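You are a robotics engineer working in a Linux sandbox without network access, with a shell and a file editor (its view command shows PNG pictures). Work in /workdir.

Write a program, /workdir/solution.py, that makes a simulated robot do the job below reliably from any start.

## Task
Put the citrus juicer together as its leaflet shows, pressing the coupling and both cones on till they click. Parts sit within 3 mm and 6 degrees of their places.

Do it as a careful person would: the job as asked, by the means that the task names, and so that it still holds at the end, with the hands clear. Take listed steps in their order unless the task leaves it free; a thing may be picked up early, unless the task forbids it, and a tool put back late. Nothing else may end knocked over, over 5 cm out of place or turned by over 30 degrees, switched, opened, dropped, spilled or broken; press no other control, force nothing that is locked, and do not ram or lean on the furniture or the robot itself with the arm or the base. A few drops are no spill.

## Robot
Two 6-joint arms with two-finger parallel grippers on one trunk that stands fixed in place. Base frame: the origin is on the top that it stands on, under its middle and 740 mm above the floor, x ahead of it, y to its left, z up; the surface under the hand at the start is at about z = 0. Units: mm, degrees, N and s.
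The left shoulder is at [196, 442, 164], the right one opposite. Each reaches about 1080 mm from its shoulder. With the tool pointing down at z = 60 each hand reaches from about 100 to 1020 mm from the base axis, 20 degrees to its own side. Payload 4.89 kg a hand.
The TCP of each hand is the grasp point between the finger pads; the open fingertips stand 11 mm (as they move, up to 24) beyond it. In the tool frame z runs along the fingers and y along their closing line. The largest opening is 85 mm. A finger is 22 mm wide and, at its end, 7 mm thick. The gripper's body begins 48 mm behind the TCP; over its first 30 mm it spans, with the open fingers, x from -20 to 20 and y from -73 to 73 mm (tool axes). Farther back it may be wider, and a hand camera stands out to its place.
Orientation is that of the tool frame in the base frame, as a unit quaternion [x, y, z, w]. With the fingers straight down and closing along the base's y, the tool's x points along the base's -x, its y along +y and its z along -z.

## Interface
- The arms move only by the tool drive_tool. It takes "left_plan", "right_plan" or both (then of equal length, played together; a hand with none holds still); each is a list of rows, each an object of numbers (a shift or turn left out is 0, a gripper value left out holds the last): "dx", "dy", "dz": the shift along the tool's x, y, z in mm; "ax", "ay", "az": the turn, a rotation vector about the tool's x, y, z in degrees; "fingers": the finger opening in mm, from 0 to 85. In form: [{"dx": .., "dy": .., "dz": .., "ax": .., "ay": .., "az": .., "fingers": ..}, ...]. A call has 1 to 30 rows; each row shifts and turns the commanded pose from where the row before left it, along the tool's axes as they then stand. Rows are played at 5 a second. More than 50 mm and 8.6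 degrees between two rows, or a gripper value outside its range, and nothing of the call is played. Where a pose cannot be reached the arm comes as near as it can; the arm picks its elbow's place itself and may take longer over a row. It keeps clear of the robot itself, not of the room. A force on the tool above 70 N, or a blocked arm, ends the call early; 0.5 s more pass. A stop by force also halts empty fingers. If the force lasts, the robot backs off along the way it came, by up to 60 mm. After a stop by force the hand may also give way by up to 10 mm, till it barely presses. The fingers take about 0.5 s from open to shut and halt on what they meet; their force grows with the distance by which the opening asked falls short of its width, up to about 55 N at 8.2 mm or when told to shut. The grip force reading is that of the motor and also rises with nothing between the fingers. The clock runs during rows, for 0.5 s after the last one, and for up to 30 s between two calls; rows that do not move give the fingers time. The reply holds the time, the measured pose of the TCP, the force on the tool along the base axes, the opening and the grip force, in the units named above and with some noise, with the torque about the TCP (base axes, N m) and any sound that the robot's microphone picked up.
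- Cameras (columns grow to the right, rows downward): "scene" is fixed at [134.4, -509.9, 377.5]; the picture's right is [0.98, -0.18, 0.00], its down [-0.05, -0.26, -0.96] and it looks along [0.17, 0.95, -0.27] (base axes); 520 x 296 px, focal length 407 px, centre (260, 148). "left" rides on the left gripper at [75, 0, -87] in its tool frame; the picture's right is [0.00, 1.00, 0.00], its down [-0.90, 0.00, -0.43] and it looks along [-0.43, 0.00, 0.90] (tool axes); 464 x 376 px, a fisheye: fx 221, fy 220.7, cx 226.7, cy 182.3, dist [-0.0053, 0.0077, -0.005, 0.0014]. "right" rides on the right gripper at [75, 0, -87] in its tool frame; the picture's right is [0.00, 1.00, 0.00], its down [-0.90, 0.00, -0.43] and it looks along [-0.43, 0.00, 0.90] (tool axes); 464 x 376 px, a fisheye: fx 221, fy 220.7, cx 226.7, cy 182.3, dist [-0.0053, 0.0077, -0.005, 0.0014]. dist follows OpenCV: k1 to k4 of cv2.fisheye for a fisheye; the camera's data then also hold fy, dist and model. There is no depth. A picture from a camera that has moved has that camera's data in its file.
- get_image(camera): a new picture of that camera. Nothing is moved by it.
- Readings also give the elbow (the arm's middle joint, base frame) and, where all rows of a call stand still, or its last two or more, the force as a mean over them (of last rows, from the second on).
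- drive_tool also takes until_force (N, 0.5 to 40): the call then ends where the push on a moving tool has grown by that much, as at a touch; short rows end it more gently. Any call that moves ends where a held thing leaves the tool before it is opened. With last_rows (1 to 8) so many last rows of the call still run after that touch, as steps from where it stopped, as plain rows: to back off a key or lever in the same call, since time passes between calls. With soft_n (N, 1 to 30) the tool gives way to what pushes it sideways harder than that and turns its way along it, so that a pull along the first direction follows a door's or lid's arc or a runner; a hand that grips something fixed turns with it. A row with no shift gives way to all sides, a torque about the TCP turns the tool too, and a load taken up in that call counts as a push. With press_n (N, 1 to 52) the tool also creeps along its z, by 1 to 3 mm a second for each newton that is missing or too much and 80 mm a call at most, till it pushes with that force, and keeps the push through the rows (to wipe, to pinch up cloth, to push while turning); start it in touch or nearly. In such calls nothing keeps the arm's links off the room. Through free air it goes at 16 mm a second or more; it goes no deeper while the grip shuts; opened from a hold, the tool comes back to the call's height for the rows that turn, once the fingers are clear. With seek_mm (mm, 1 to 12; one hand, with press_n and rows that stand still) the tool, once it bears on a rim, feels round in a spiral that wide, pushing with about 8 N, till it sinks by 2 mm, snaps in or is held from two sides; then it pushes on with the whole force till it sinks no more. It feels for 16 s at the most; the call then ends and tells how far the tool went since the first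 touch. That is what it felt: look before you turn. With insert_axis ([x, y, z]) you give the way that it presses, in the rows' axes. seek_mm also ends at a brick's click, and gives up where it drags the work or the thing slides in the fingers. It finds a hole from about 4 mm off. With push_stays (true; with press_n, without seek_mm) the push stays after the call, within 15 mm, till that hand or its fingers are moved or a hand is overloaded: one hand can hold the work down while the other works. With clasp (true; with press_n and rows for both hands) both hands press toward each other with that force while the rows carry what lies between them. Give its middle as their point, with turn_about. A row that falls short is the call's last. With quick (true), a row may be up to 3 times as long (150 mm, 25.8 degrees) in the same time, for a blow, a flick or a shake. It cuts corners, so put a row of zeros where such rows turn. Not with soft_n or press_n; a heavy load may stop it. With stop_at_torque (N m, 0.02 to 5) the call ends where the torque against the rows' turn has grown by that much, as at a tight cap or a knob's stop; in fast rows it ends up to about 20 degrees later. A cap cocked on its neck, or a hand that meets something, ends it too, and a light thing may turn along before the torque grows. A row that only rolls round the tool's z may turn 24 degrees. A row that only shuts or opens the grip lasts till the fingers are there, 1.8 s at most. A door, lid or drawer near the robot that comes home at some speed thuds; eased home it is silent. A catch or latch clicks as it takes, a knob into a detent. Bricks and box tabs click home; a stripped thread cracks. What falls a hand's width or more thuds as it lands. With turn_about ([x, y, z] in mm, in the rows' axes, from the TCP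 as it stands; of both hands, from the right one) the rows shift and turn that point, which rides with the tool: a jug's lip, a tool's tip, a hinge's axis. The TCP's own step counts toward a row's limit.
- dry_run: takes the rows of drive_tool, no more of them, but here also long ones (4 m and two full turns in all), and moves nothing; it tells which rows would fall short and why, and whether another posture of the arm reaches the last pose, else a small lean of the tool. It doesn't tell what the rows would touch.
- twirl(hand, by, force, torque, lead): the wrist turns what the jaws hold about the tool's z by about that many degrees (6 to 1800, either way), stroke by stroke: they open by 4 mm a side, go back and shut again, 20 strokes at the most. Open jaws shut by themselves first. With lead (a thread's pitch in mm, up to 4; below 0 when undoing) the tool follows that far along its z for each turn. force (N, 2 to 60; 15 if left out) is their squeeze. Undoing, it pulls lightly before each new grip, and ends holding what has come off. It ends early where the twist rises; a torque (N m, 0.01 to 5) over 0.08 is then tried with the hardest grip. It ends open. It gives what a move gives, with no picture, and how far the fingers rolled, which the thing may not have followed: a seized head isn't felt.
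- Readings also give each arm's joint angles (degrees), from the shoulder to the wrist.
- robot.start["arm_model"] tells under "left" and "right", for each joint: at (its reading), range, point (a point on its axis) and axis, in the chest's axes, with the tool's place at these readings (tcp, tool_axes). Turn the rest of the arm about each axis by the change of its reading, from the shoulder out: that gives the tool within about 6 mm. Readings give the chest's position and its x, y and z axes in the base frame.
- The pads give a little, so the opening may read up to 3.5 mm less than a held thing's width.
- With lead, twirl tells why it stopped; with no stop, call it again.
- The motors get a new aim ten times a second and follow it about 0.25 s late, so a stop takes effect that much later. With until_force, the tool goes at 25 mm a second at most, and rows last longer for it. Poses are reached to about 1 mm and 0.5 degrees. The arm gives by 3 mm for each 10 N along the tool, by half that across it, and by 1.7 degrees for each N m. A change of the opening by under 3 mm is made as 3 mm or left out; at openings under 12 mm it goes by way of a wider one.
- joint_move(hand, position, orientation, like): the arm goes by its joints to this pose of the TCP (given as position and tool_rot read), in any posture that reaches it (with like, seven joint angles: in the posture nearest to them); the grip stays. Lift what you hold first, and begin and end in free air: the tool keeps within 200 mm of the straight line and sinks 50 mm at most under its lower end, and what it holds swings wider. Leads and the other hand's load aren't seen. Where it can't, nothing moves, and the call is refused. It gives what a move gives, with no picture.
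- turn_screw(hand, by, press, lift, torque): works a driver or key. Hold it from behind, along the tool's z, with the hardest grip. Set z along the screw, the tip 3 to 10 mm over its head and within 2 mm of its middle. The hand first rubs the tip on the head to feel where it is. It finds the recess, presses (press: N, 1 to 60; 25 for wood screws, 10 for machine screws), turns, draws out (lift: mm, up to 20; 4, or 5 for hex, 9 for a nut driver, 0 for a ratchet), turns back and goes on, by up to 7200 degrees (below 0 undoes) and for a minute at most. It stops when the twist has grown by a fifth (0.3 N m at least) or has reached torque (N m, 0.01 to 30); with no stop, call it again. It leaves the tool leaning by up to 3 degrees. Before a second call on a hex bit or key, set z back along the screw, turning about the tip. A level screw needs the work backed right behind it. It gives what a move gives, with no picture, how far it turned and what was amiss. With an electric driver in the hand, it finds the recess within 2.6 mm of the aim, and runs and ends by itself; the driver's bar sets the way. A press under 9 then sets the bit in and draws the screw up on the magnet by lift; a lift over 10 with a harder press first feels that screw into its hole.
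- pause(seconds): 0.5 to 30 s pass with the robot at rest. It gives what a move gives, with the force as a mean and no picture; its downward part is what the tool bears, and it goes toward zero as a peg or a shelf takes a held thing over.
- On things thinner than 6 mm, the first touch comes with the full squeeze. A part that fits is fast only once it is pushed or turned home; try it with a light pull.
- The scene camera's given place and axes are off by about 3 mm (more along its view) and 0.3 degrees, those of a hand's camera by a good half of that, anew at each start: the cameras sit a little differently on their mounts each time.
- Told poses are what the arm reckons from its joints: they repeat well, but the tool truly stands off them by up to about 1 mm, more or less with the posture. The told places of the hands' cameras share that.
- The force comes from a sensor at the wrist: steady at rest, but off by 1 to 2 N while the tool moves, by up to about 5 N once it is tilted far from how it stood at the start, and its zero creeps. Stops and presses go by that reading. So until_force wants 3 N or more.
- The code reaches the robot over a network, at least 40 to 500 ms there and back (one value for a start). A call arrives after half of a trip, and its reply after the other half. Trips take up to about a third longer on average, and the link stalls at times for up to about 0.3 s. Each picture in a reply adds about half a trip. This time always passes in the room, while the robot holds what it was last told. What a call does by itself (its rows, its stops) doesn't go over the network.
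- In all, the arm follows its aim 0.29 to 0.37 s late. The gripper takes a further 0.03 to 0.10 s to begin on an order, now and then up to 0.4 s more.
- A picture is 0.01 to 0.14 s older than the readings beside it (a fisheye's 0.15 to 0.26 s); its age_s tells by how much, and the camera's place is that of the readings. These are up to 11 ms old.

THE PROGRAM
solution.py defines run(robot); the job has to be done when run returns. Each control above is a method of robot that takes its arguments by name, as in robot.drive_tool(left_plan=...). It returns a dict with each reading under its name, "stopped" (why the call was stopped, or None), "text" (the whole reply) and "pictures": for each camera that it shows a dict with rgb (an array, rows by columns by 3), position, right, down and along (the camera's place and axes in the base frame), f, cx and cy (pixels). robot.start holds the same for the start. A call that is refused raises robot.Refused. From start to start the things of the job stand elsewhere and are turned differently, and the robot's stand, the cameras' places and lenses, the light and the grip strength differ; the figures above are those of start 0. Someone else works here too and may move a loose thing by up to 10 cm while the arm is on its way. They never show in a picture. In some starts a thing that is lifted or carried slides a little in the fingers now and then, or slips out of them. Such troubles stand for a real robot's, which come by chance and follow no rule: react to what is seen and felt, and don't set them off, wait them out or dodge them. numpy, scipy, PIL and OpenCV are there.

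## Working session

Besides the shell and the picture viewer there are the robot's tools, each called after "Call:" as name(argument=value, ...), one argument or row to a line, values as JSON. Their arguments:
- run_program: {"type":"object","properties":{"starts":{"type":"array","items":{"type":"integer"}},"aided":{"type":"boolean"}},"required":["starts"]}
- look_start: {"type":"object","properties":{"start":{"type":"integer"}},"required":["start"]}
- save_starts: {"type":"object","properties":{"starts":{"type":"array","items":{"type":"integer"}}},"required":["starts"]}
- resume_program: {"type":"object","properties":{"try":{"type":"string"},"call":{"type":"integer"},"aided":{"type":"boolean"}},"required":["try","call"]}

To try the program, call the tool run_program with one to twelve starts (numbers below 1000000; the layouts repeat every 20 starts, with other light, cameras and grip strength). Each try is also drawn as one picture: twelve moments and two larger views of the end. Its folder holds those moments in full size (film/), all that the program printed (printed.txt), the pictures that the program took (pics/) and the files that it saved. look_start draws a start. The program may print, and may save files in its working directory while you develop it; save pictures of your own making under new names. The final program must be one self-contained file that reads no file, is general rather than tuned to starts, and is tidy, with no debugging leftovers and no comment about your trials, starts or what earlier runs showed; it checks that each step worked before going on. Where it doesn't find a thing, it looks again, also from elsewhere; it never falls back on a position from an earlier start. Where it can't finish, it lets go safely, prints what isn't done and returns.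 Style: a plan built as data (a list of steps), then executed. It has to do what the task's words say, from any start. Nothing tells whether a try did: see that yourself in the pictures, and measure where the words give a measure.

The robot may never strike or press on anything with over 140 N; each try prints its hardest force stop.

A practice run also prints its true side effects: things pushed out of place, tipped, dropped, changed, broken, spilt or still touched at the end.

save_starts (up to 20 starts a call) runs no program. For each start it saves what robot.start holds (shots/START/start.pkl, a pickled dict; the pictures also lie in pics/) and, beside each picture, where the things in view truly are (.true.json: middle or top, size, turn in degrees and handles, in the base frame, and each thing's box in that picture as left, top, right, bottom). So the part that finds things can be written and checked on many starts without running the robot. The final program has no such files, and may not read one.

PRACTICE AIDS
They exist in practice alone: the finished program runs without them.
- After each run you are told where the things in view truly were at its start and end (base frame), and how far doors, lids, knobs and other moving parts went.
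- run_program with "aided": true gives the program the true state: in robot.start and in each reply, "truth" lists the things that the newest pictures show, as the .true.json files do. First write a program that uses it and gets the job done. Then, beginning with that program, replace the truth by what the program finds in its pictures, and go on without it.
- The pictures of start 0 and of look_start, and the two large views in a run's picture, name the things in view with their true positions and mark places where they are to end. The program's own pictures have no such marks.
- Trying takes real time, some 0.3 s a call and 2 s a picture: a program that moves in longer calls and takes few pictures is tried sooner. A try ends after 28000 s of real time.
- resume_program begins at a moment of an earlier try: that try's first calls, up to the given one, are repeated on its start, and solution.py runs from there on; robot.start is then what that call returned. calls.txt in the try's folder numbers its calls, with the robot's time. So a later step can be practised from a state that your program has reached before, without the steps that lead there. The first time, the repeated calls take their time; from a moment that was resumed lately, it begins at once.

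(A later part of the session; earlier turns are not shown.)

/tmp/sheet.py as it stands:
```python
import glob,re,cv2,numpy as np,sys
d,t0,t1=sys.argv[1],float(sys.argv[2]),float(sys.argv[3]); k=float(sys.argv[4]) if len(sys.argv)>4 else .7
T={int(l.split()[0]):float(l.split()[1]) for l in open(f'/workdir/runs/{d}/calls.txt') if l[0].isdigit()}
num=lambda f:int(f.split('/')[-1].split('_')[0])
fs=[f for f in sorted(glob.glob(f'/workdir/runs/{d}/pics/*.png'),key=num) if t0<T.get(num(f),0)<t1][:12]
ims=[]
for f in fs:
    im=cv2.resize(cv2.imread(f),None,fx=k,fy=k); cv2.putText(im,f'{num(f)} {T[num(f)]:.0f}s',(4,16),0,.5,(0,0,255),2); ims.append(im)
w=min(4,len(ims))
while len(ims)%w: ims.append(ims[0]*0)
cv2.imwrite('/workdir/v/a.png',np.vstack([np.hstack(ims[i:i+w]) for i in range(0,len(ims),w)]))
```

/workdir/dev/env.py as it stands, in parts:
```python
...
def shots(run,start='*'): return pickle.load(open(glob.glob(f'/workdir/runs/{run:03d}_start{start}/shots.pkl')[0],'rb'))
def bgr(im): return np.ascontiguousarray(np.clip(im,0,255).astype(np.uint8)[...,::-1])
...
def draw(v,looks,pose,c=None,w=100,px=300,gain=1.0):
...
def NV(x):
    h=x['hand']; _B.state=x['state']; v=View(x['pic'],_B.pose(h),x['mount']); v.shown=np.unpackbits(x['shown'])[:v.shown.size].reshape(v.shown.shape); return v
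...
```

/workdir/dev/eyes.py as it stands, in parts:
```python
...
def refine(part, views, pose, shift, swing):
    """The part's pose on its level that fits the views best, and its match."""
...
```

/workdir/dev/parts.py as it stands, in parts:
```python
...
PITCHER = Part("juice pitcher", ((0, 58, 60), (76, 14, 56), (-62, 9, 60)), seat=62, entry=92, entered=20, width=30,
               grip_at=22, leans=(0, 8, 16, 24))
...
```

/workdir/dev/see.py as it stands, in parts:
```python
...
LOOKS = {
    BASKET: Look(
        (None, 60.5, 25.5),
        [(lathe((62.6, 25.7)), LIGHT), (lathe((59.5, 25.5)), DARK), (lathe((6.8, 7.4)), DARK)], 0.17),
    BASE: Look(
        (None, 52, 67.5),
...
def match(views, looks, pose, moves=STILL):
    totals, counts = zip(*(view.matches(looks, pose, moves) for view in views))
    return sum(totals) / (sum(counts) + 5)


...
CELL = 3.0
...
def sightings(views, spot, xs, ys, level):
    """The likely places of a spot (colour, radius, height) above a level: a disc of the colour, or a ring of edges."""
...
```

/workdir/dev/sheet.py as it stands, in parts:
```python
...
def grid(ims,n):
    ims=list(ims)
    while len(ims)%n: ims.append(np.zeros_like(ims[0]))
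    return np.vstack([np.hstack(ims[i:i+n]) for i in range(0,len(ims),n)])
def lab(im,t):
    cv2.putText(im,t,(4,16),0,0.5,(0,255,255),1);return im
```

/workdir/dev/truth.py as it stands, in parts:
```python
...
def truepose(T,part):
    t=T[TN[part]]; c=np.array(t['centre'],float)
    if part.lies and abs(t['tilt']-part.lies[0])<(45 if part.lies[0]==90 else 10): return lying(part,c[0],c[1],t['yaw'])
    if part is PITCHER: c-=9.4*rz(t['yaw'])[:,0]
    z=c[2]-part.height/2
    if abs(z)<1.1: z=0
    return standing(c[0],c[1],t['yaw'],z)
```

```bash
cd /workdir && cat dev/eyes.py
```

```text
# ---- Finding the parts -----------------------------------------------------------------------------------------------

STATIONS = (("right", -280), ("right", -100), *(("left", y) for y in (80, 250, 420, 590, 760, 880)))


def body_of(part, pose):
    return placed(pose, np.vstack([body for body, _ in LOOKS[part].outlines]))


def refine(part, views, pose, shift, swing):
    """The part's pose on its level that fits the views best, and its match."""
    spans = np.column_stack([shift * pose[1][:2], np.zeros((2, 3))])
    if part is HOLDER or is_lying(pose):
        spans = np.vstack([spans, [0, 0, 0, *(swing * pose[1][2])]])
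    outlines = UNDERSIDE if part is BASKET and is_toppled(part, pose) else LOOKS[part].outlines
    return fit(views, outlines, pose, spans, part.height / 2 * UP)


def refine_freely(part, views, pose, random):
    """The same at any height and slant, found in ever smaller random steps and at first on blurred views."""
    swing = 57 / part.size
    for size in np.geomspace(10, 0.4, 14):
        steps = random.normal(0, size, (500, 6)) * [1, 1, 1, swing, swing, 0]
        steps[0] = 0
        shown = [view.blurred if size > 2.5 else view for view in views]
        pose, score = best_step(shown, LOOKS[part].outlines, pose, steps, LOOKS[part].spot[2] * UP)
    return untwisted(pose), score


def basket_poses(states):
    """Poses from rows of numbers: x and y of the basket's middle, its gap to the bench, and its tilt about x and y."""
    axes = turn(np.column_stack([states[:, 3:], np.zeros(len(states))]))
    slant = np.hypot(axes[:, 0, 2], axes[:, 1, 2])
    lowest = np.min([(height - 13) * axes[:, 2, 2] - radius * slant for radius, height, *_ in BASKET_EDGES], axis=0)
    return np.column_stack([states[:, :2], np.abs(states[:, 2]) - lowest]) - 13 * axes[..., 2], axes


def guesses(part, x, y, level, may_lie):
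    upright = {HOLDER: (0, 60, 120), SPINDLE: ()}.get(part, (0,))
    fallen = range(0, 180 if part is COUPLING else 360, 60) if may_lie and not level else ()
    return [*(standing(x, y, yaw, level) for yaw in upright), *(lying(part, x, y, yaw) for yaw in fallen)]


class Eyes(Planner):
    """Takes the cameras to where they see well, and notes what they show."""

    def __init__(self, robot):
        super().__init__(robot)
        self.held = None
        self.latest, self.mounts = {}, {}
        self.clues, self.ruled_out = {}, {}
        self.oriented = set()
        self.may_lie = {COUPLING, SPINDLE}

    def calibrate(self, hand, picture, tool):
        """Finds where the camera truly sits on the gripper from how the open fingers show in its picture."""
        told = (picture["position"] - tool[0]) @ tool[1]
        pads, score = fit([View(picture, tool, told)], PADS, tool, np.eye(3, 6) * 7)
        self.mounts[hand] = told - (score > 0.45) * (pads[0] - tool[0]) @ tool[1]

    def viewfinder(self, hand):
        """The hand's latest view, less what its fingers and its load hide."""
        view = View(*self.latest[hand], self.mounts[hand])
        for body in finger_bodies(self.gap(hand)):
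            view.hide(placed(view.tool, body))
        if self.held and self.held.hand == hand and self.held.part is not PITCHER:
            pose = compose(view.tool, inverse(self.held.grasp.tools))
            view.hide(1.06 * (body_of(self.held.part, pose) - pose[0]) + pose[0])
        return view

    def look(self, hand):
        self.settle(hand)
        self.latest[hand] = self.listen(self.robot.get_image(camera=hand))["pictures"][hand], self.pose(hand)
        if hand not in self.mounts:
            self.calibrate(hand, *self.latest[hand])
        view = self.viewfinder(hand)
        centres, radii = joined([*self.shape(hand)[:5], *self.shape(self.other(hand)), (MAST[None, :, :3], MAST[:, 3])])
        view.hide_balls(centres[0], radii)
        return view

    def vantages(self, hand, points, toward, distances, axes, count=3000):
        """Tool poses from which the hand's camera sees the points from about that side, each with a price."""
        middle, ways = points.mean(axis=0), unit(toward + self.random.normal(0, 0.3, (count, 3)))
        distance = self.random.uniform(*distances, count)
        if axes is None:
            spin, lean = self.random.uniform((0, -45), (360, 45), (count, 2)).T
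            axes = turn(spin[:, None] * UP) @ turn(lean[:, None] * [0, 1, 0]) @ DOWN
        axes = np.broadcast_to(axes, (count, 3, 3))
        tools = middle + distance[:, None] * ways - axes @ self.mounts[hand], axes
        view = self.viewfinder(hand)
        in_view = placed(view.tool, (points[::len(points) // 24 + 1] - tools[0][:, None]) @ axes)
        aside = np.linalg.norm(view.project(in_view.mean(axis=1)) - view.centre, axis=-1)
        shown = view.sees(in_view).mean(axis=-1)
        joints = self.arms[hand].joints(*tools)
        prices = (30 * (1 - shown) + aside / 60 + distance / 25
                  + np.degrees(np.arccos(np.minimum(ways @ toward, 1))) / 4
                  + np.abs(joints - self.joints(hand)) @ [1, 1, 1, 0.5, 0.5, 0.3] / 50)
        if self.held and self.held.hand == hand:
            below = placed(tools, self.loads[hand][:, :3]) * [1, 1, 0]
            prices += 5 * (self.room.from_things(below, self.loads[hand][:, 3]) < 0)
        fair = np.flatnonzero((shown > 0.6) & np.isfinite(prices) & self.open_to(hand, joints))
        sightlines = middle + np.linspace(25, 150, 12)[:, None] * ways[fair, None]
        clear, height = self.margins(hand, joints[fair], self.gap(hand), self.loads[hand], partner=False)
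        open_view = self.room.from_things(sightlines, 0, self.room.things_at(middle)) > 0
        fair = fair[(clear > 8) & (height > HEADROOM - 20) & open_view]
        return [(prices[i], hand, pick_out(tools, i)) for i in fair]

    def inspect(self, points, toward, distances, hands=HANDS, axes=None):
        """A view of the points from about that side, or None where no hand gets there."""
        options = [option for hand in hands if hand in self.mounts
                   for option in self.vantages(hand, points, unit(toward), distances, axes)]
        for _, hand, tool in sorted(options, key=lambda option: option[0])[:4]:
            if self.travel(hand, tool):
                return self.look(hand)
        return None

    def survey(self):
        """Looks along the bench for the wall, the leaflet and the parts."""
        for hand in HANDS:
            self.line(hand, (np.maximum(self.pose(hand)[0], [-np.inf, -np.inf, 340]), DOWN), fingers=85)
        self.room.wall = max(self.room.wall, self.pose("left")[0][1] + 130)
        views = []
        for hand, y in STATIONS:
            station = np.array([370.0, y, 330]), ry(12) @ DOWN
            joints = self.arms[hand].joints(*station)
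            if self.slack(hand, joints, 85, partner=False)[0] >= 0 and self.travel(hand, station):
                views.append(self.look(hand))
                edge, score = bench_edge(views)
                self.room.wall = edge + 10 if score > 0.3 else max(self.room.wall, y + 330)
        front, middle, score = leaflet_place(views, self.room.wall - 10)
        if score < 0.5:
            raise Trouble("the leaflet isn't to be seen")
        self.room.leaflet, self.room.right_end = (front, middle), self.room.wall - 960
        for part in [part for part in LOOKS if part is not SPINDLE and not self.find(part, views)]:
            self.search(part, np.array([350, middle, 0]))

    def take_note(self, part, pose):
        """Notes a measured pose; what stands in or on the part goes with it."""
        if part in self.fitted and part in self.where and np.linalg.norm(pose[0] - self.where[part][0]) > 6:
            for other in self.fitted:
                if other is not part:
                    self.note(other, (np.append(pose[0][:2], other.seat), self.where[other][1]))
                self.forget_turn(other)
        self.note(part, pose)
        if part is HOLDER:
            self.note(SPINDLE, raised(pose, HOLDER_FLOOR))

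    def forget_turn(self, part):
        self.oriented.discard(part)
        self.clues.pop(part, None)
        self.ruled_out.pop(part, None)

    def track(self, part, view):
        """Measures the part near its noted place; tells whether it is there."""
        shown = self.stand_in(part)
        if shown is BASKET and is_perched(shown, self.where[shown]):
            return True
        pose, score = refine(shown, [view], self.where[shown], 8, 12)
        under_cover = shown is RING and COVER in self.fitted
        if score < LOOKS[shown].enough * (0.6 if under_cover else 1):
            return False
        in_sight = view.sees(body_of(shown, pose)).mean() if shown in self.fitted else 1
        if in_sight < 0.25:
            pose = self.where[shown]
        if in_sight > 0.5 and unit(view.camera[0] - raised(pose, shown.height)[0])[2] > 0.6:
            self.take_note(shown, pose)
        if shown is not part:
            view.hide(body_of(shown, pose))
        self.weigh(part, [view], np.append(pose[0][:2], self.where[part][0][2]))
        return True

    def witnesses(self, part, place, views):
        """The nearest views that would show the part at the place, if it could be there at all."""
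        others = self.fitted if part in self.fitted else (part, SPINDLE)
        margin, steep = (6, 0.7) if part is SPINDLE else (-4, 0)

        def shows(view):
            sightline = np.vstack([place, np.linspace(place + LOOKS[part].spot[2] * UP, view.camera[0], 40)])[None]
            return (view.sees(place[None])[0] and unit(view.camera[0] - place)[2] > steep
                    and min(self.room.from_things(sightline, margin, others),
                            self.room.from_fixtures(sightline, margin)) > 0)

        if any(math.dist(foot[:2], place[:2]) < 110 for foot in (UP, *(arm.root for arm in self.arms.values()))):
            return []
        return sorted(filter(shows, views), key=lambda view: math.dist(view.camera[0], place))[:3]

    def leads(self, part, views, level):
        xs, ys = np.arange(40, 625, CELL), np.arange(self.room.wall - 945, self.room.wall - 20, CELL)
        return sightings(views, LOOKS[part].spot, xs, ys, level)

    def find(self, part, views):
        """Seeks the part all over the views; tells whether it was found."""
        level = part.seat if part in self.fitted else 0.0
        leads = [(strength, place, near) for strength, place in self.leads(part, views, level)
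                 if (near := self.witnesses(part, place, views))]
        found = []
        for strength, place, near in leads[:5]:
            fits = [refine(part, near, guess, 8, 35)
                    for guess in guesses(part, *place[:2], level, part in self.may_lie)]
            found += [(score + 0.2 * strength, pose, near) for pose, score in fits if score > LOOKS[part].enough]
        if found:
            _, pose, near = max(found, key=lambda entry: entry[0])
            self.forget_turn(part)
            self.take_note(part, pose)
            self.weigh(part, near, pose[0])
        return bool(found)

    def search(self, part, near):
        """Looks for a part that has gone astray, from near where it was lost outward."""
        places = box((230, 430), np.arange(self.room.wall - 150, self.room.right_end + 50, -170), [0])
        over_juicer = near[2] > 50 and math.dist(near[:2], self.where[BASE][0][:2]) < 130
        if over_juicer and part not in (*self.fitted, SPINDLE) and self.find_perched(part):
            return
        views = []
        for place in [near * [1, 1, 0], *sorted(places, key=lambda place: np.linalg.norm(place - near))]:
            if part is BASKET and part in self.may_lie and part not in self.fitted:
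                self.room.posts[part] = [(*place[:2], 130, 130)]
                found = self.place_basket(self.look_round(place + circle(100, 40), (240, 320)), place, 150)
            else:
                view = self.inspect(place + circle(80, 0), UP, (250, 340))
                views += [view] if view else []
                found = view and self.find(part, [view])
            if found and (not self.needs_examining(part) or self.examine(part)):
                return
        if not (part is RING and views and self.find_leaning(part, views)):
            raise Trouble(f"the {part.name} isn't to be seen")

    def look_round(self, points, distances, toward=UP):
        views = [self.inspect(points, toward + 0.45 * rz(side)[:, 0], distances) for side in (0, 120, 240)]
        return [view for view in views if view]

    def place_basket(self, views, place, span):
        """Notes the likeliest way for a fallen basket to lie near the place; tells whether any is likely."""
        def rate(states, edges, blur):
            poses = basket_poses(states)
            middles = placed(poses, 13 * UP[None])
            taken = np.minimum(self.room.from_things(middles, 0, {BASKET}), self.room.from_fixtures(middles, 0)) < -10
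            return basket_match(views, poses, edges, blur) - np.abs(states[:, 2]) / 1000 - taken

        if len(views) < 2:
            return False
        count, draw = 1000 * span, self.random.uniform
        tilts = np.degrees(np.arccos(draw(-0.05, 1, count)))
        tilts[:count // 20], tilts[-count // 10:] = 0, 180 - tilts[-count // 10:] / 4
        states = np.column_stack([place[:2] + draw(-span, span, (count, 2)), np.maximum(draw(-40, 25, count), 0),
                                  tilts[:, None] * unit(self.random.normal(size=(count, 2)))])
        scores = np.concatenate([rate(batch, BASKET_EDGES[:2], 4) for batch in np.split(states, span // 5)])
        for size, kept in ((5, 400), (4, 200), (3, 100), (2, 60), (1.5, 40), (1, 20), (0.6, 10)):
            steps = self.random.normal(0, size, (60, kept, 5))
            steps[0] = 0
            tries = states[np.argsort(-scores)[:kept]] + steps
            scores = rate(tries.reshape(-1, 5), BASKET_EDGES, max(0.7 * size, 1)).reshape(60, kept)
            states, scores = tries[scores.argmax(axis=0), np.arange(kept)], scores.max(axis=0)
        pose = untwisted(pick_out(basket_poses(states), scores.argmax()))
        if not is_perched(BASKET, pose):
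            flat = lying(BASKET, *pose[0][:2], 0) if is_toppled(BASKET, pose) else standing(*pose[0][:2])
            pose = refine(BASKET, views, flat, 3, 0)[0]
        self.note(BASKET, pose)
        return scores.max() > 0.12

    def find_perched(self, part):
        """Seeks the part in and on the juicer; tells whether it was found."""
        x, y, _ = self.where[BASE][0]
        seat, span = standing(x, y, 0, part.seat), np.arange(-120, 120, CELL)
        self.room.posts[part] = [(x, y, BASE.radius + part.radius, part.entry + part.height + 25)]
        views = self.look_round(seat[0] + circle(65, 15), (170, 240))
        if len(views) < 2:
            return False
        leads = [lead for rise in (0, 15, 30)
                 for lead in sightings(views, LOOKS[part].spot, x + span, y + span, part.seat + rise)]
        poses = [standing(*place[:2], 0, place[2]) for place in seat[0] + circle(22, 20, 8)]
        for _, place in sorted(leads, key=lambda lead: -lead[0])[:2]:
            poses += [raised(guess, place[2])
                      for guess in guesses(part, *place[:2], 0, part in (COUPLING, LIME, LEMON))]
        fits = [refine_freely(part, views, pose, self.random) for pose in poses]
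        fits = [(pose, score - 0.1) for pose, score in fits if is_perched(part, pose)]
        return self.accept(part, views, [refine(part, views, seat, 3, 0), *fits])

    def find_leaning(self, part, sweep):
        """Seeks the part at any slant where its colour shows best; tells whether it was found."""
        for _, place in self.leads(part, sweep, 15)[:2]:
            self.room.posts[part] = [(*place[:2], part.radius + 15, 2 * part.radius)]
            views, guess = self.look_round(place + circle(50, 0), (200, 280)), standing(*place[:2], 0, place[2])
            if len(views) > 1 and self.accept(part, views, [refine_freely(part, views, guess, self.random)]):
                return True
        return False

    def accept(self, part, views, fits):
        """Notes the best of the fits if it is good enough; tells whether it is."""
        pose, score = max(fits, key=lambda entry: entry[1])
        if score > LOOKS[part].enough:
            self.forget_turn(part)
            self.note(part, pose)
            self.weigh(part, views, pose[0])
        return score > LOOKS[part].enough

    def needs_examining(self, part):
        on_bench = self.where[part][0][2] < (85 if part is BASKET else 50)
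        return part in self.may_lie - {COUPLING} and self.stand_in(part) is part and on_bench

    def examine(self, part):
        """Looks at a fallen part from three sides to see how it has come to rest; tells whether it is there."""
        pose = self.where[part]
        if part is BASKET:
            views = self.look_round(placed(pose, circle(55, 13)), (190, 260), unit(way_in(part, pose) + 0.7 * UP))
            found = (self.place_basket(views, middle_of(part, pose), 25)
                     and any(shows_slots(view, self.where[part]) for view in views))
        else:
            views = self.look_round(middle_of(part, pose) + circle(30, 0), (140, 200))
            found = len(views) > 1 and self.find(part, views)
        if found and (is_lying(self.where[part]) or not LOOKS[part].marks):
            self.oriented.add(part)
        return found

    def stand_in(self, part):
        """What the part is measured by: a standing spindle hardly shows, and the basket hides what is below it."""
        if part is SPINDLE and not is_lying(self.where[part]):
            return HOLDER if self.where[part][0][2] < HOLDER.height else BASE
        return BASKET if part in (BASE, PITCHER) and BASKET in self.fitted else part

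    def sight(self, part, hands=HANDS, axes=None):
        """Measures the part from above its noted place; returns the view that showed it."""
        part = self.stand_in(part)
        for _ in range(3):
            view = self.inspect(body_of(part, self.where[part]), UP, (170, 290), hands, axes)
            if view and (self.track(part, view) or self.find(part, [view])):
                return view
        return None

    def revisit(self, part, hands=HANDS, axes=None):
        """Measures the part from above; where it isn't to be seen, it is sought."""
        if not self.sight(part, hands, axes):
            self.search(self.stand_in(part), self.where[part][0])

    def locate(self, hand, part):
        """Measures the part from where the hand stands; where it isn't to be seen, it is sought."""
        part = self.stand_in(part)
        view = self.look(hand)
        if not self.track(part, view) and not self.find(part, [view]):
            self.search(part, self.where[part][0])

    def weigh(self, part, views, position):
        """Adds what the views show of the part's turn to the earlier clues."""
        if not LOOKS[part].marks or is_lying(self.where[part]) or part is BASE and part in self.oriented:
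            return
        slant = self.where[part][1] @ rz(-yaw_of(self.where[part]))
        news = sum(lettering(view, position) if part is BASE else bearings(view, LOOKS[part].marks, position, slant)
                   for view in views)
        total, count = self.clues[part] = news + 0.7 * self.clues.get(part, 0)
        score = total / (count + 20) - self.ruled_out.get(part, 0)
        best = score.argmax()
        rivals = score[np.abs(wrap(YAWS - YAWS[best])) > (70 if part is BASE else 14)]
        sure = score[best] - rivals.max(initial=0) > 0.08 and count[best] > 30
        if sure or part not in self.oriented:
            before, at, after = score[[best - 1, best, (best + 1) % len(YAWS)]]
            yaw = YAWS[best] + (after - before) / (2 * at - before - after + 1e-6)
            self.note(part, (self.where[part][0], slant @ rz(yaw)))
        if sure:
            self.oriented.add(part)

    def orient(self, part):
        """Looks at the part from more sides to see how it is turned."""
        if part not in self.oriented and self.needs_examining(part) and not self.examine(part):
            self.search(part, self.where[part][0])
        place, doubt = self.where[part][0], -0.02 * np.cos(np.radians(YAWS - yaw_of(self.where[part])))
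        for attempt in range(10):
            if part in self.oriented:
                break
            if math.dist(place, self.where[part][0]) > 40 and attempt > 2:
                return self.orient(part)
            if part is COUPLING:
                self.read_coupling(attempt)
            elif LOOKS[part].marks:
                total, count = self.clues.get(part, np.zeros((2, len(YAWS))))
                hope = (total - 0.15 * count) / (count + 20) - doubt
                yaw = YAWS[(hope + ndimage.uniform_filter1d(hope, 45, mode="wrap") / 10).argmax()]
                doubt += 0.1 * (np.abs(wrap(YAWS - yaw)) < 30)
                self.read_marks(part, yaw, 0)
        self.oriented.add(part)

    def read_marks(self, part, yaw, aside):
        """Looks at where the part's marks are if it is turned by yaw."""
        pose = self.where[part][0], rz(yaw)
        view = self.inspect(placed(pose, LOOKS[part].marks[0][0]), rz(yaw + aside) @ LOOKS[part].facing, (170, 280))
        if view and not self.track(part, view):
            self.revisit(part)

    def orient_anew(self, part):
        """Measures finely how a part is turned, till two views agree; it can't have turned far."""
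        self.orient(part)
        known, turns = self.where[part], []
        for aside in LOOKS[part].sides:
            if part in self.oriented:
                self.forget_turn(part)
            self.ruled_out[part] = np.abs(wrap(YAWS - yaw_of(known))) > (90 if part is BASE else 45)
            self.read_marks(part, yaw_of(known) + np.median(turns or 0), aside)
            if part not in self.ruled_out:
                return self.orient(part)
            if part in self.oriented:
                turns.append(wrap(yaw_of(self.where[part]) - yaw_of(known)))
            if np.diff(sorted(turns)).min(initial=360) < 2:
                break
        self.note(part, (self.where[part][0], known[1] @ rz(np.median(turns or 0))))
        self.oriented.add(part)

    def read_coupling(self, attempt):
        """Looks into an end of the coupling to tell the hexagon socket from the round bore."""
        pose = self.where[COUPLING]
        if pose[1][2, 2] < -0.5 or is_lying(pose) and attempt % 2:
            pose = compose(pose, end_for_end(COUPLING))
        view = self.inspect(placed(pose, circle(12, 30)), pose[1][:, 2] + 0.6 * UP, (135, 210))
        if view is None:
            return
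        seen, score = fit([view], LOOKS[COUPLING].outlines, pose, np.eye(2, 6) * 5)
        (socket, wide), (_, narrow) = (fit([view], hole, seen, np.eye(2, 6) * 1.5) for hole in (SOCKET, BORE))
        corners, angle = hexagon(view, socket)
        for_socket = wide - narrow if is_lying(pose) else 2 * corners - 0.2
        if score < 0.4:
            self.revisit(COUPLING)
        elif abs(for_socket) > 0.08 and (for_socket > 0 or COUPLING not in self.fitted):
            pose = pose if is_lying(pose) else (pose[0], pose[1] @ rz(angle))
            self.note(COUPLING, pose if for_socket > 0 else compose(pose, end_for_end(COUPLING)))
            self.oriented.add(COUPLING)
```

```bash
cd /workdir && cat dev/job.py
```

```text
# ---- The job ---------------------------------------------------------------------------------------------------------


class Held(NamedTuple):
    hand: str
    part: Part
    grasp: Grasps


class Job(Eyes):
    """The steps of the plan, and the handling that they are made of."""

    def __init__(self, robot):
        super().__init__(robot)
        self.lost, self.corrections, self.askew = set(), [], set()
        self.clicks_before = 0

    def nudge(self, part):
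        """Pushes a part that no grasp reaches along the bench, and finds it again."""
        hand, start, end = self.best_nudge(part)
        way = end[0] - start[0]
        self.spread(hand, 0)
        self.reach(hand, raised(start, 60), [start, end])
        if not self.feel(hand, start, 4):
            self.advance(hand, end, 5, until_force=6)
            self.line(hand, shifted(self.aims[hand], -10 * unit(way)))
        self.shift(hand, 70, 20)
        self.note(part, shifted(self.where[part], way - 20 * unit(way)))
        self.retrieve(part)

    def approach(self, part):
        """Brings a hand over the part until the plan and what the camera sees there agree."""
        for _ in range(6):
            if part in KEYS:
                self.orient(KEYS[part][0])
            self.orient(part)
            self.make_way(part)
            if self.stand_in(part) is part and middle_of(part, self.where[part])[2] < 50 and not self.picks(part):
                self.nudge(part)
                continue
            carry, planned = self.choose(part), self.where[part]
            tool = compose(planned, carry.grasp.tools)
            self.spread(carry.hand, carry.grasp.opening)
            self.reach(carry.hand, raised(tool, 45, 45), [tool])
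            self.locate(carry.hand, part)
            still_fits = self.worth(carry.hand, part, self.where[part], carry.grasp.only(None))[0] > -np.inf
            if still_fits and part in self.oriented and max(apart(planned, self.where[part])) < 10:
                return carry
        raise Trouble(f"the {part.name} keeps moving")

    def pick(self, part):
        """Grips and lifts the part; returns where it is to go, and whether that is its seat."""
        hand, grasp, goal, to_seat = self.approach(part)
        way = way_in(part, self.where[part])
        self.line(hand, shifted(compose(self.where[part], grasp.tools), 45 * way))
        if not self.track(part, self.look(hand)):
            raise Trouble(f"the {part.name} has moved")
        pose = self.where[part]
        tool = compose(pose, grasp.tools)
        self.line(hand, shifted(tool, 36 * way))
        self.feel(hand, tool, 4)
        miss = (self.pose(hand)[0] - tool[0]) @ tool[1]
        if np.linalg.norm(miss) < 3:
            self.grip(hand, 0)
        if abs(self.gap(hand) - grasp.width) > 3.5:
            self.shift(hand, 2.5)
            self.grip(hand, grasp.opening)
            self.line(hand, shifted(tool, 45 * way), 20)
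            self.shift(hand, 35)
            self.forget_turn(part)
            if is_perched(part, pose):
                self.lost.add(part)
                self.give_up(hand, tool)
            self.locate(hand, part)
            if part is SPINDLE and apart(pose, self.where[part])[0] < 3:
                self.search(part, pose[0])
            elif apart(pose, self.where[part])[0] < 3:
                self.give_up(hand, tool)
            raise Trouble(f"the fingers didn't get hold of the {part.name}")
        grasp = grasp._replace(tools=compose(grasp.tools, (miss * [1, 0, 1], np.eye(3))))
        balls = balls_of(part)
        self.loads[hand] = np.column_stack([(balls[:, :3] - grasp.tools[0]) @ grasp.tools[1], balls[:, 3]])
        self.held = Held(hand, part, grasp)
        del self.room.posts[part]
        if part.click_at and is_seated(part, pose):
            self.unjam(to_seat)
        self.shift(hand, 32, 8)
        self.shift(hand, 78, 26)
        self.check_hold()
        return goal, to_seat

    def unjam(self, right_way_up):
        """Tries a part that sits without a click and that the new grip has set straight: a push, then a light pull."""
        hand, part, _ = self.held
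        tool = self.aims[hand]
        if right_way_up:
            self.push(hand, part.bears, self.force(hand), 6)
        if self.clicks == self.clicks_before:
            if not self.advance(hand, raised(tool, 8), 1, until_force=5):
                return
            self.follow(hand, straight(self.aims[hand], tool, 2))
            self.dead_ends[hand].append(self.joints(hand))
        self.let_go(self.where[part])
        raise Trouble(f"the {part.name} was jammed")

    def holds(self):
        return self.gap(self.held.hand) > self.held.grasp.width - 4

    def check_hold(self):
        if not self.holds():
            raise Trouble(f"the {self.held.part.name} slipped out of the fingers")

    def let_go(self, pose):
        hand, part, grasp = self.held
        toppled, aim = is_toppled(part, self.where[part]), self.aims[hand]
        self.loads[hand], self.held = (), None
        self.note(part, pose)
        self.clues.pop(part, None)
        if toppled:
            self.lost.add(part)
        if toppled and part in (RING, BASKET):
            # From its edge a disc falls toward the hand, which has to be gone before the disc starts to roll.
            self.follow(hand, [aim, aim, *straight(aim, raised(aim, 0, 88), 45)], grasp.width + 8)
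        else:
            self.grip(hand, grasp.width + 8)
        if toppled and part in (LIME, LEMON):
            self.line(hand, raised(aim, 0, 55), 6)
        self.shift(hand, 45, 12)

    def set_down(self, rest):
        hand, _, grasp = self.held
        tool = compose(rest, grasp.tools)
        self.reach(hand, raised(tool, 110), [tool])
        self.line(hand, raised(tool, 25), 25)
        self.feel(hand, raised(tool, -4), 2)
        self.check_hold()
        self.let_go(rest)

    def put_back(self):
        """Empties the hand: sets its part down on a free place or else on what is below it, or notes where it fell."""
        hand, part, grasp = self.held
        self.grip(hand, 0)
        pose = compose(self.pose(hand), inverse(grasp.tools))
        if not self.holds():
            self.loads[hand], self.held = (), None
            self.where[part] = pose
            self.lost.add(part)
            self.grip(hand, grasp.width + 8)
            return self.shift(hand, 50, 12)
        if self.room.from_things(pose[0][None, None], 0)[0] < 0:
            self.shift(hand, 90, 10)
        rests = [rest for spot in self.spots(part, self.where[part][0])[:60] for rest in self.resting_poses(part, spot)]
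        if part is COUPLING:
            rests += [standing(*middle_of(part, rest)[:2], yaw_of(rest)) for rest in rests]
        if part is SPINDLE:
            holder = self.where[HOLDER]
            rests = [standing(*holder[0][:2], yaw_of(holder) + yaw, HOLDER_FLOOR) for yaw in range(0, 360, 60)] + rests
        for rest in rests:
            if self.worth(hand, part, rest, grasp.only(None))[0] > -np.inf:
                return self.set_down(rest)
        self.feel(hand, raised(self.pose(hand), -self.pose(hand)[0][2]), 4)
        self.let_go(compose(self.pose(hand), inverse(grasp.tools)))
        self.lost.add(part)

    def retrieve(self, part):
        """Finds a part that has fallen: in the seat or the holder under it, or else on the bench."""
        fell = self.where[part][0]
        self.forget_turn(part)
        if part.lies:
            self.may_lie.add(part)
        if part is SPINDLE and math.dist(fell[:2], self.where[HOLDER][0][:2]) < 5:
            self.take_note(HOLDER, self.where[HOLDER])
        elif part is SPINDLE and math.dist(fell[:2], self.where[BASE][0][:2]) < 5:
            self.note(part, standing(*self.where[BASE][0][:2], yaw_of(self.where[part]), part.seat))
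        else:
            self.search(part, fell)

    def push(self, hand, limit, zero, depth):
        """Presses down in short steps, giving way to the side, till something clicks or the force is at the limit."""
        clicks, lowest = self.clicks, self.pose(hand)[0][2] - depth
        for _ in range(int(limit / 3 + depth)):
            force = self.force(hand) - zero
            if self.clicks > clicks or force[2] > limit or self.pose(hand)[0][2] < lowest:
                break
            position, axes = self.aims[hand]
            if self.follow(hand, [(position + np.append(0.1 * force[:2], -min(limit / 4, 1.5)), axes)]):
                break
        self.follow(hand, straight(self.aims[hand], raised(self.pose(hand), 0.2), 5))

    def sink(self, tool, zero):
        """Lowers the held part until it bears on something; returns how far it is short of its seat."""
        hand, part, _ = self.held
        for may_wiggle in (part is SPINDLE, False):
            if (short := self.lower(tool)) > 1.5:
                self.push(hand, min(part.bears, 10), zero, short + 1)
            short = self.pose(hand)[0][2] - tool[0][2]
            if not may_wiggle or short < part.entered:
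                return short
            self.wiggle()

    def lower(self, tool):
        hand, part, _ = self.held
        position, axes = self.aims[hand]
        self.feel(hand, (np.append(position[:2], tool[0][2] - 4), axes), min(part.bears / 4, 2.5))
        self.check_hold()
        return self.pose(hand)[0][2] - tool[0][2]

    def wiggle(self):
        """Turns the spindle to and fro under a light push until its hexagon drops in."""
        hand, _, grasp = self.held
        start = self.pose(hand)
        spindle = compose(raised(start, -2), inverse(grasp.tools))
        for angle in (5, 10, 0, -5, -10, -16, -22, -28, -34, -20, -6, 8, 16, 22, 28, 34, 17, 0):
            pose = compose((spindle[0], rz(angle) @ spindle[1]), grasp.tools)
            if self.slack(hand, self.arms[hand].joints(*pose), self.gap(hand), skip=self.fitted)[0] > -3:
                self.line(hand, pose)
            if self.pose(hand)[0][2] < start[0][2] - 1.2:
                break

    def slide(self, tool):
        """How far the held part has slid down in the fingers, felt by touching it down on the rim beside its seat."""
        hand, part, _ = self.held
        depth = part.entry - part.seat
        self.shift(hand, depth + 2, 5)
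        self.line(hand, (self.aims[hand][0] + 4 * unit(tool[1][:, 1]), tool[1]))
        return max(self.lower(tool) - depth, 0)

    def tap_about(self, tool, zero):
        """Taps the held part down at places ever farther from the aim until it goes in."""
        hand, part, _ = self.held
        rim = self.pose(hand)[0][2]
        for count in range(part not in (RING, COVER), 45):
            level = self.pose(hand)[0][2]
            rim = level if level < rim - 12 else max(rim, level)
            above = max(rim, tool[0][2] + part.entry - part.seat) + 2
            spot = tool[0] + 0.5 * math.sqrt(count) * rz(137.5 * count)[:, 0]
            stops = [(self.aims[hand][0], above)] * 2
            stops += [(spot, height) for height in (above, above, rim + 0.5, rim - 1.3, rim - 1.3)]
            self.follow(hand, [(np.append(place[:2], height), tool[1]) for place, height in stops])
            self.check_hold()
            if self.pose(hand)[0][2] < rim - 0.7 and self.sink(tool, zero) < part.entered:
                break
        return self.pose(hand)[0][2] - tool[0][2]

    def insert(self, seat):
        """Puts the held part into its seat."""
        hand, part, grasp = self.held
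        host = self.stand_in(BASE)
        self.revisit(host, [hand], seat[1] @ grasp.tools[1])
        if np.linalg.norm((self.where[host][0] - seat[0])[:2]) > 10:
            raise Trouble("the juicer has moved")
        middle = self.where[host][0][:2]
        seat = np.append(middle + np.clip((self.where[BASE][0][:2] - middle) / 2, -0.6, 0.6), part.seat), seat[1]
        tool = compose(seat, grasp.tools)
        clear = max(done.seat + done.height for done in self.fitted) + 14 - part.seat
        self.reach(hand, raised(tool, max(clear, 70)), [tool])
        self.line(hand, raised(tool, clear), 25)
        self.settle(hand)
        self.check_hold()
        zero = self.force(hand)
        self.line(hand, raised(tool, clear - 2))
        self.feel(hand, raised(tool, part.entry - part.seat + 4), 4)
        short = self.sink(tool, zero)
        if part in (RING, COVER) and short > 3:
            tool = raised(tool, self.slide(tool))
            short = self.pose(hand)[0][2] - tool[0][2]
        if short > part.entered:
            short = self.tap_about(tool, zero)
        if part.click_at and self.clicks == self.clicks_before and short < part.entered:
            self.push(hand, part.bears, zero, short + 6)
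        allowed = part.entered if part.click_at else min(part.entered, 7.5 if part in (SPINDLE, PITCHER) else 4)
        if not -3.5 < short < allowed:
            self.line(hand, raised(self.pose(hand), clear + 20 - short), 10)
            self.forget_turn(part)
            raise Trouble(f"the {part.name} didn't go in")
        if part in (BASKET, RING):
            # Lower down, the opening fingers would catch on the basket's floor or ledge.
            self.shift(hand, 2.5 - min(short, 0))
        self.let_go((seat[0], compose(self.pose(hand), inverse(grasp.tools))[1] if part is SPINDLE else seat[1]))

    def press_home(self, part):
        """Presses on the part's top with the fingertips until it clicks."""
        gap, height = part.click_at
        hand, tool = self.best_tool(part, upright_grasps((0, 0, height), range(0, 360, 15), part.leans, gap, False))
        tool = compose(self.where[part], tool)
        self.spread(hand, gap)
        self.reach(hand, raised(tool, 45), [tool])
        self.settle(hand)
        zero, clicks = self.force(hand), self.clicks
        self.line(hand, raised(tool, 18))
        self.feel(hand, raised(tool, -4), 2.5)
        self.push(hand, 55, zero, 12)
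        self.grip(hand, gap + 10)
        self.shift(hand, 45)
        if self.clicks == clicks:
            self.forget_turn(part)
            raise Trouble(f"the {part.name} didn't click")

    def twist(self, part):
        """By how much a seated part has to be turned to agree best with the parts that set its turn."""
        yaws = np.array([yaw_of(self.where[key]) for key in (BASE, PITCHER) if key is not part])
        return wrap(yaws - yaw_of(self.where[part])).mean()

    def straighten(self, part, play):
        """Turns a seated part toward its place, with its handle or tab between the open fingers."""
        def turns():
            angle = np.clip(self.twist(part), -25, 25)
            return [*np.linspace(0, angle + math.copysign(math.degrees(play / radius), angle), 12), angle]

        radius, height, width = LEVERS[part]
        forks = upright_grasps((radius, 0, height), (0, 180), (0, 10, 20, 30, 40), width + 9, False)
        hand, fork = self.best_tool(part, forks, turns()[::11])
        self.spread(hand, forks.width)
        self.reach(hand, raised(compose(self.where[part], fork), 60), [compose(self.where[part], fork)])
        self.track(part, self.look(hand))
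        position, axes = self.where[part]
        arc = [compose((position, axes @ rz(angle)), fork) for angle in turns()]
        self.line(hand, raised(arc[0], 30))
        if not self.feel(hand, arc[0], 4) and not self.follow(hand, arc[1:], until_force=8):
            self.note(part, (position, axes @ rz(turns()[-1])))
        self.shift(hand, 60, 15)

    def check_seat(self, part):
        """Looks whether the part sits in the juicer; one that is a little off is set anew."""
        seat = self.where[part]
        view = self.sight(part)
        if view is None:
            self.lost.add(part)
        if view is None or not is_seated(part, self.where[part]):
            raise Trouble(f"the {part.name} isn't in its seat")
        distance, angle = apart(seat, self.where[part])
        if not part.click_at and max(distance - 3.5, angle - 5) > 1.5 * self.corrections.count(part):
            self.corrections.append(part)
            raise Trouble(f"the {part.name} sits askew")

    def persist(self, attempt, part=None):
        """Repeats an attempt till it reports success; after a mishap the hand is emptied and the part found again."""
        for _ in range(16):
            try:
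                if self.held:
                    self.put_back()
                if part in self.lost:
                    self.retrieve(part)
                    self.lost.remove(part)
                if attempt(part):
                    self.dead_ends, self.room.berth = {hand: [] for hand in HANDS}, BERTH
                    return
            except Trouble as trouble:
                print(f"Trying again: {trouble}.")
        raise Trouble("all tries have failed")

    def try_to_move(self, part):
        self.set_down(self.pick(part)[0])
        return True

    def make_way(self, part):
        """Moves loose parts away from one that they hem in; failing that, the hand may pass closer by things."""
        while not self.picks(part):
            other = self.neighbour(part)
            if other is None:
                self.room.berth = 0.0
                return
            self.keep_free = [self.where[part][0]]
            self.persist(self.try_to_move, other)
            self.keep_free = []
            self.revisit(part)

    def try_to_bring(self, part):
        if self.ahead(part).picks(part):
            return True
        self.make_way(part)
        if not self.picks(part):
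            return True
        self.try_to_move(part)
        return False

    def try_to_fit(self, part):
        def clicked():
            return part.click_at and self.clicks > self.clicks_before and is_seated(part, self.where[part])

        if not clicked():
            goal, to_seat = self.pick(part)
            if not to_seat:
                self.set_down(goal)
                return False
            self.clicks_before = self.clicks
            self.insert(goal)
        if part.click_at and not clicked():
            self.press_home(part)
        self.check_seat(part)
        return True

    def try_to_take_off(self, part):
        if not is_seated(part, self.where[part]):
            return True
        self.pick(part)
        self.put_back()
        return False

    def try_to_rise(self, _):
        for hand in HANDS:
            if self.pose(hand)[0][2] < 260:
                self.travel(hand, raised(self.pose(hand), 260 - self.pose(hand)[0][2]))
        return True

    def gather(self):
        """Moves the parts that the growing juicer would cut off from the arms."""
        self.orient_anew(BASE)
        for part in BULKY:
            self.persist(self.try_to_bring, part)

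    def fit(self, part):
        self.clicks_before = self.clicks
        self.persist(self.try_to_fit, part)
        self.fitted.append(part)
        if part is COUPLING:
            self.forget_turn(part)

    def align(self, part):
        """Measures how a seated part is turned and corrects it; a turn that remains is noted for the report."""
        self.askew.add(part)
        for attempt in range(10):
            try:
                self.orient_anew(part)
                self.orient(BASE)
                self.orient(PITCHER)
                if abs(self.twist(part)) < 2.6 + 0.25 * attempt:
                    return self.askew.remove(part)
                self.straighten(part, 4.5 + min(0.7 * attempt, 2))
            except Trouble as trouble:
                print(f"Trying again: {trouble}.")
                if part is self.fitted[-1] and attempt in (1, 5):
                    self.fit(self.fitted.pop())

    def review(self, part):
        """Looks through the cover at how a part is turned; to correct it, the cover comes off once more."""
        for _ in range(2):
            self.orient_anew(part)
            if part in self.askew or abs(self.twist(part)) < 4.5:
                return
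            self.persist(self.try_to_take_off, self.fitted.pop())
            self.align(part)
            self.fit(COVER)

    def stand_clear(self):
        self.persist(self.try_to_rise)


PLAN = [
    ("find the parts", Job.survey),
    ("bring the parts within reach", Job.gather),
    ("press the drive coupling onto the motor base", Job.fit, COUPLING),
    ("put the drive spindle into the coupling", Job.fit, SPINDLE),
    ("set the juice pitcher on the base", Job.fit, PITCHER),
    ("turn the pitcher's handle to its side of the base", Job.align, PITCHER),
    ("hang the pulp basket into the pitcher", Job.fit, BASKET),
    ("see that the handle has stayed there", Job.align, PITCHER),
    ("lay the pulp control ring into the basket", Job.fit, RING),
    ("turn the ring's tab toward the handle", Job.align, RING),
    ("press the lime cone onto the spindle", Job.fit, LIME),
    ("press the lemon cone onto the lime cone", Job.fit, LEMON),
    ("check the handle once more", Job.align, PITCHER),
    ("check the tab once more", Job.align, RING),
    ("put the dust cover on", Job.fit, COVER),
    ("see that the tab has stayed under the cover", Job.review, RING),
]


def run(robot):
    job = Job(robot)
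    left = list(PLAN)
    try:
        while left:
            _, step, *arguments = left[0]
            step(job, *arguments)
            left.pop(0)
    except Exception as trouble:
        print(f"Stopped: {trouble}.")
    try:
        job.stand_clear()
    except Exception as trouble:
        print(f"The hands aren't clear: {trouble}.")
    for part in job.askew:
        print(f"Not done: the {part.name} is still turned by {abs(job.twist(part)):.0f} degrees.")
    for words, *_ in left:
        print(f"Not done: {words}.")
    if not left and not job.askew:
        print("The juicer is put together.")
```

```bash
cd /workdir && ls runs/060_start507 && head -c 2500 runs/060_start507/printed.txt; cat dev/sheet.py dev/truth.py
```

```text
calls.txt
film
film.png
log.txt
pics
printed.txt
shots.pkl
solution.py
import sys,pickle,cv2,numpy as np,glob
sys.path.insert(0,'/workdir/dev')
from und import *
def load(run,n): return pickle.load(open(f'{run}/{n}.pkl','rb'))
def persp(pic,c,w,px=500):
    c=np.array(c,float);d=c-pic['position'];d/=np.linalg.norm(d)
    if abs(d[2])>0.99: u=np.array([0,-1.,0]);u-=d*(u@d)
    else: u=np.cross(d,[0,0,1.])
    u/=np.linalg.norm(u);v=np.cross(d,u)
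    im=np.ascontiguousarray(rect(pic,c,u,v,w,w,px/w+1e-6))
    return im
def grid(ims,n):
    ims=list(ims)
    while len(ims)%n: ims.append(np.zeros_like(ims[0]))
    return np.vstack([np.hstack(ims[i:i+n]) for i in range(0,len(ims),n)])
def lab(im,t):
    cv2.putText(im,t,(4,16),0,0.5,(0,255,255),1);return im

TN={BASE:'juicer motor base',HOLDER:'spindle holder',**{p:p.name for p in (COUPLING,SPINDLE,PITCHER,BASKET,RING,LIME,LEMON,COVER)}}
LOOSE=(COUPLING,SPINDLE,PITCHER,BASKET,RING,LIME,LEMON,COVER)
def truepose(T,part):
    t=T[TN[part]]; c=np.array(t['centre'],float)
    if part.lies and abs(t['tilt']-part.lies[0])<(45 if part.lies[0]==90 else 10): return lying(part,c[0],c[1],t['yaw'])
    if part is PITCHER: c-=9.4*rz(t['yaw'])[:,0]
    z=c[2]-part.height/2
    if abs(z)<1.1: z=0
    return standing(c[0],c[1],t['yaw'],z)
```

```bash
cd /workdir && head -30 runs/060_start507/log.txt | cut -c1-200; cat > /tmp/a.py <<'E'
exec(open('/workdir/dev/env.py').read())
S=shots(60,507)
print(len(S))
for i,x in enumerate(S): print(i,x['tag'],x['hand'],np.round(x['state'][x['hand']+'_position']), x['pic']['rgb'].mean().round())
ims=[lab(bgr(x['pic']['rgb']),str(i)) for i,x in enumerate(S[:6])]
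cv2.imwrite('v/a.png',grid(ims,3))
E
python3 /tmp/a.py
```

```text
   8   calibrate  0.7 [ 75.8   0.6 -87.3]
   8   look 0 r [ 314. -279.  431.]
  13   look 1 r [ 314. -100.  431.]
  23   calibrate  0.64 [ 75.7   0.4 -90.9]
  23   look 2 l [315.  80. 434.]
  28   look 3 l [316. 251. 436.]
  28   find pulp basket True at [ 532.  -239.2   13. ] yaw 0 ERR [ 1.  -1.2  0. ] yaw 76 tilt 0
  28   find motor base True at [140.8 145.3  37. ] yaw 0 ERR [-0.2 -0.7 -0. ] yaw 168 tilt 0
  28   find pulp control ring True at [146.2 -31.   11.5] yaw -35 ERR [ 0.2 -1.   0. ] yaw -0 tilt 0
  28   find lemon cone True at [319.8 357.9  23. ] yaw 0 ERR [0.8 0.9 0. ] yaw 117 tilt 0
  28   find lime cone True at [342.6 -93.2  17. ] yaw 0 ERR [ 0.6 -0.2  0. ] yaw 154 tilt 0
  28   find dust cover True at [485.6 413.1  32. ] yaw 0 ERR [0.6 1.1 0. ] yaw -14 tilt 0
  28   find spindle holder True at [347.6 230.3   9. ] yaw 96 ERR [ 0.6 -0.7  0. ] yaw -180 tilt 0
  28   find drive coupling True at [428.5 -43.   11. ] yaw 84 lying ERR [ 0.5 -1.   0. ] yaw 1 tilt 91
  28   find juice pitcher False 
  28   search juice pitcher
  36     look 4 l [353.  83. 251.]
  36    find juice pitcher False 
  42     look 5 l [442.  43. 256.]
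  42    find juice pitcher False 
  48     look 6 l [238.  52. 253.]
  48    find juice pitcher False 
  54     look 7 l [433. 224. 249.]
  54    find juice pitcher False 
  61     look 8 l [224. 237. 252.]
  61    find juice pitcher False 
  68     look 9 l [440. -97. 257.]
  68    find juice pitcher False 
  73     look 10 l [ 256. -122.  249.]
  73    find juice pitcher False 
15
0 survey right [ 370. -279.  330.] 109.0
1 survey right [ 370. -100.  330.] 107.0
2 survey left [370.  80. 329.] 132.0
3 survey left [370. 250. 331.] 112.0
4 survey search:pitcher inspect left [371.  63. 136.] 114.0
5 survey search:pitcher inspect left [455.  19. 140.] 124.0
6 survey search:pitcher inspect left [212.  24. 141.] 112.0
7 survey search:pitcher inspect left [455. 177. 142.] 117.0
8 survey search:pitcher inspect left [242. 231. 135.] 97.0
9 survey search:pitcher inspect left [448. -65. 144.] 131.0
10 survey search:pitcher inspect left [285. -76. 144.] 118.0
11 survey search:pitcher inspect right [454. 387. 143.] 83.0
12 survey search:pitcher inspect right [296. 414. 149.] 88.0
13 survey search:pitcher inspect left [ 424. -258.  134.] 131.0
14 survey search:pitcher inspect left [ 228. -246.  152.] 109.0
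```

View /workdir/v/a.png

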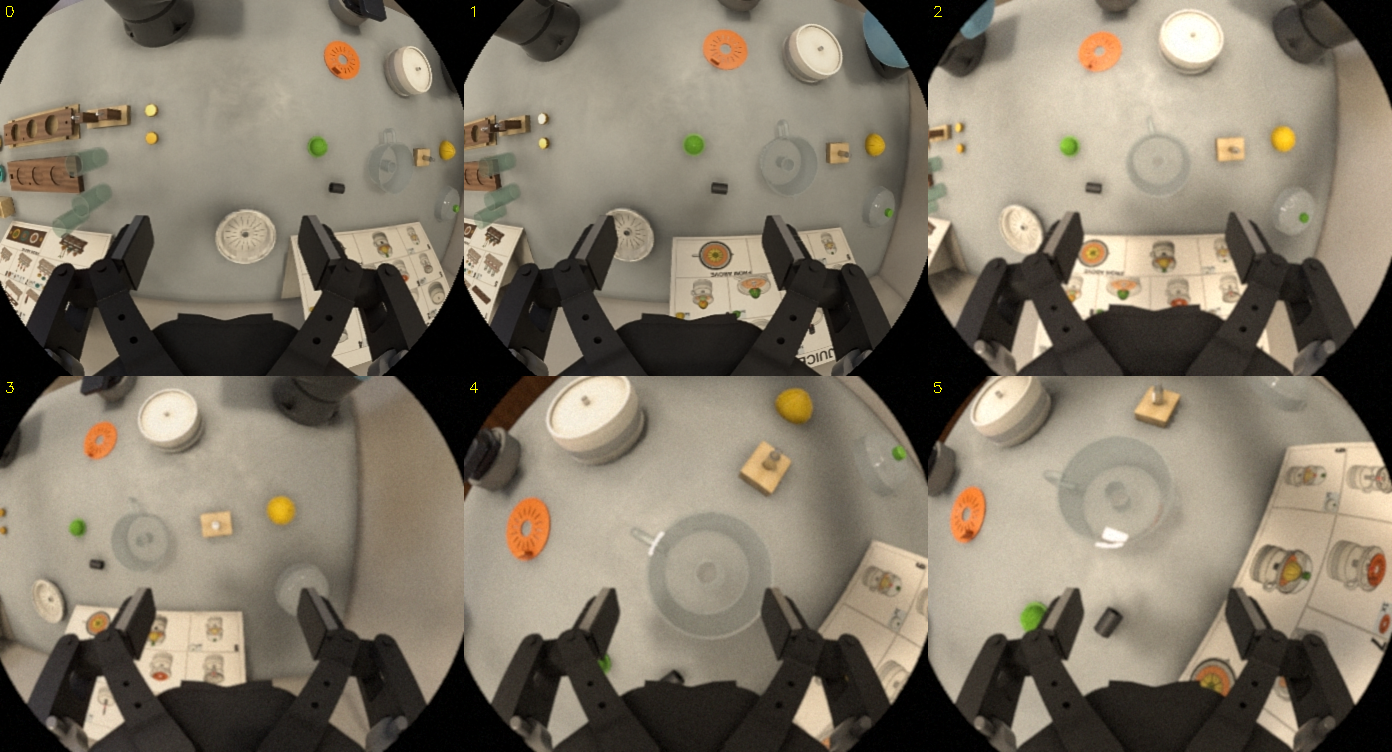

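```bash
cd /workdir && cat > /tmp/a.py <<'E'
exec(open('/workdir/dev/env.py').read())
S=shots(60,507)
print(S[0].keys())
T=S[0]['truth'] if 'truth' in S[0] else None
print(type(T))
P=truepose(T,PITCHER); print(P[0])
ims=[]
for i in (0,1,2,3,4,5):
    v=NV(S[i])
    xs=P[0][0]+np.arange(-150,150,CELL); ys=P[0][1]+np.arange(-150,150,CELL)
    L=sightings([v],LOOKS[PITCHER].spot,xs,ys,0)
    p,sc=refine(PITCHER,[v],P,8,35)
    print(i,[(round(s,2),np.round(pl-P[0])) for s,pl in L],np.round(p[0]-P[0],1),round(sc,2),[round(float(match([v],[o],P)[0]),2) for o in LOOKS[PITCHER].outlines])
    ims.append(lab(draw(v,[],P,P[0]+[0,0,30],200,400),str(i)))
cv2.imwrite('v/a.png',grid(ims,3))
E
python3 /tmp/a.py; ls runs | sed 's/_start.*//' | sort | uniq -c | tr '\n' ' '
```

```text
dict_keys(['tag', 'hand', 'pic', 'mount', 'shown', 'truth', 'seen', 'fitted', 'where', 'held', 'state'])
<class 'dict'>
[373.22729552  87.79360456   0.        ]
0 [(np.float32(0.43), array([0., 3., 1.]))] [1.  2.3 0. ] 0.1 [0.05, 0.1, 0.02, 0.03, 0.15]
1 [(np.float32(0.48), array([0., 3., 1.]))] [1.1 1.6 0. ] 0.25 [-0.06, 0.34, 0.32, 0.01, 0.37]
2 [] [ 1.9 -1.9  0. ] 0.22 [-0.25, 0.48, 0.28, -0.03, 0.21]
3 [] [ 3.1 -4.3  0. ] 0.18 [-0.21, 0.2, 0.19, -0.19, 0.19]
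4 [(np.float32(0.38), array([0., 0., 1.]))] [ 1.1 -0.5  0. ] 0.35 [-0.01, 0.48, 0.41, 0.14, 0.19]
5 [] [0.5 0.2 0. ] 0.25 [-0.01, 0.41, 0.33, 0.02, 0.36]
      1 002       1 003       1 004       1 005       1 006       1 007       1 008       3 009       9 010       8 011       1 012       1 013       1 014       1 015       1 016       1 017       1 018       1 019       6 020      12 021      10 022       4 023       4 024       6 025       8 026       4 027       4 028       8 029       8 030       8 031       7 032      12 033       6 034       4 035       3 036       6 037      12 038       6 039      12 040       1 041       1 042       1 043       8 044       6 045      12 046      12 047       4 048       4 049      12 050      12 051       8 052       1 054       1 055       1 056      12 057      12 058      12 059      12 060 
```

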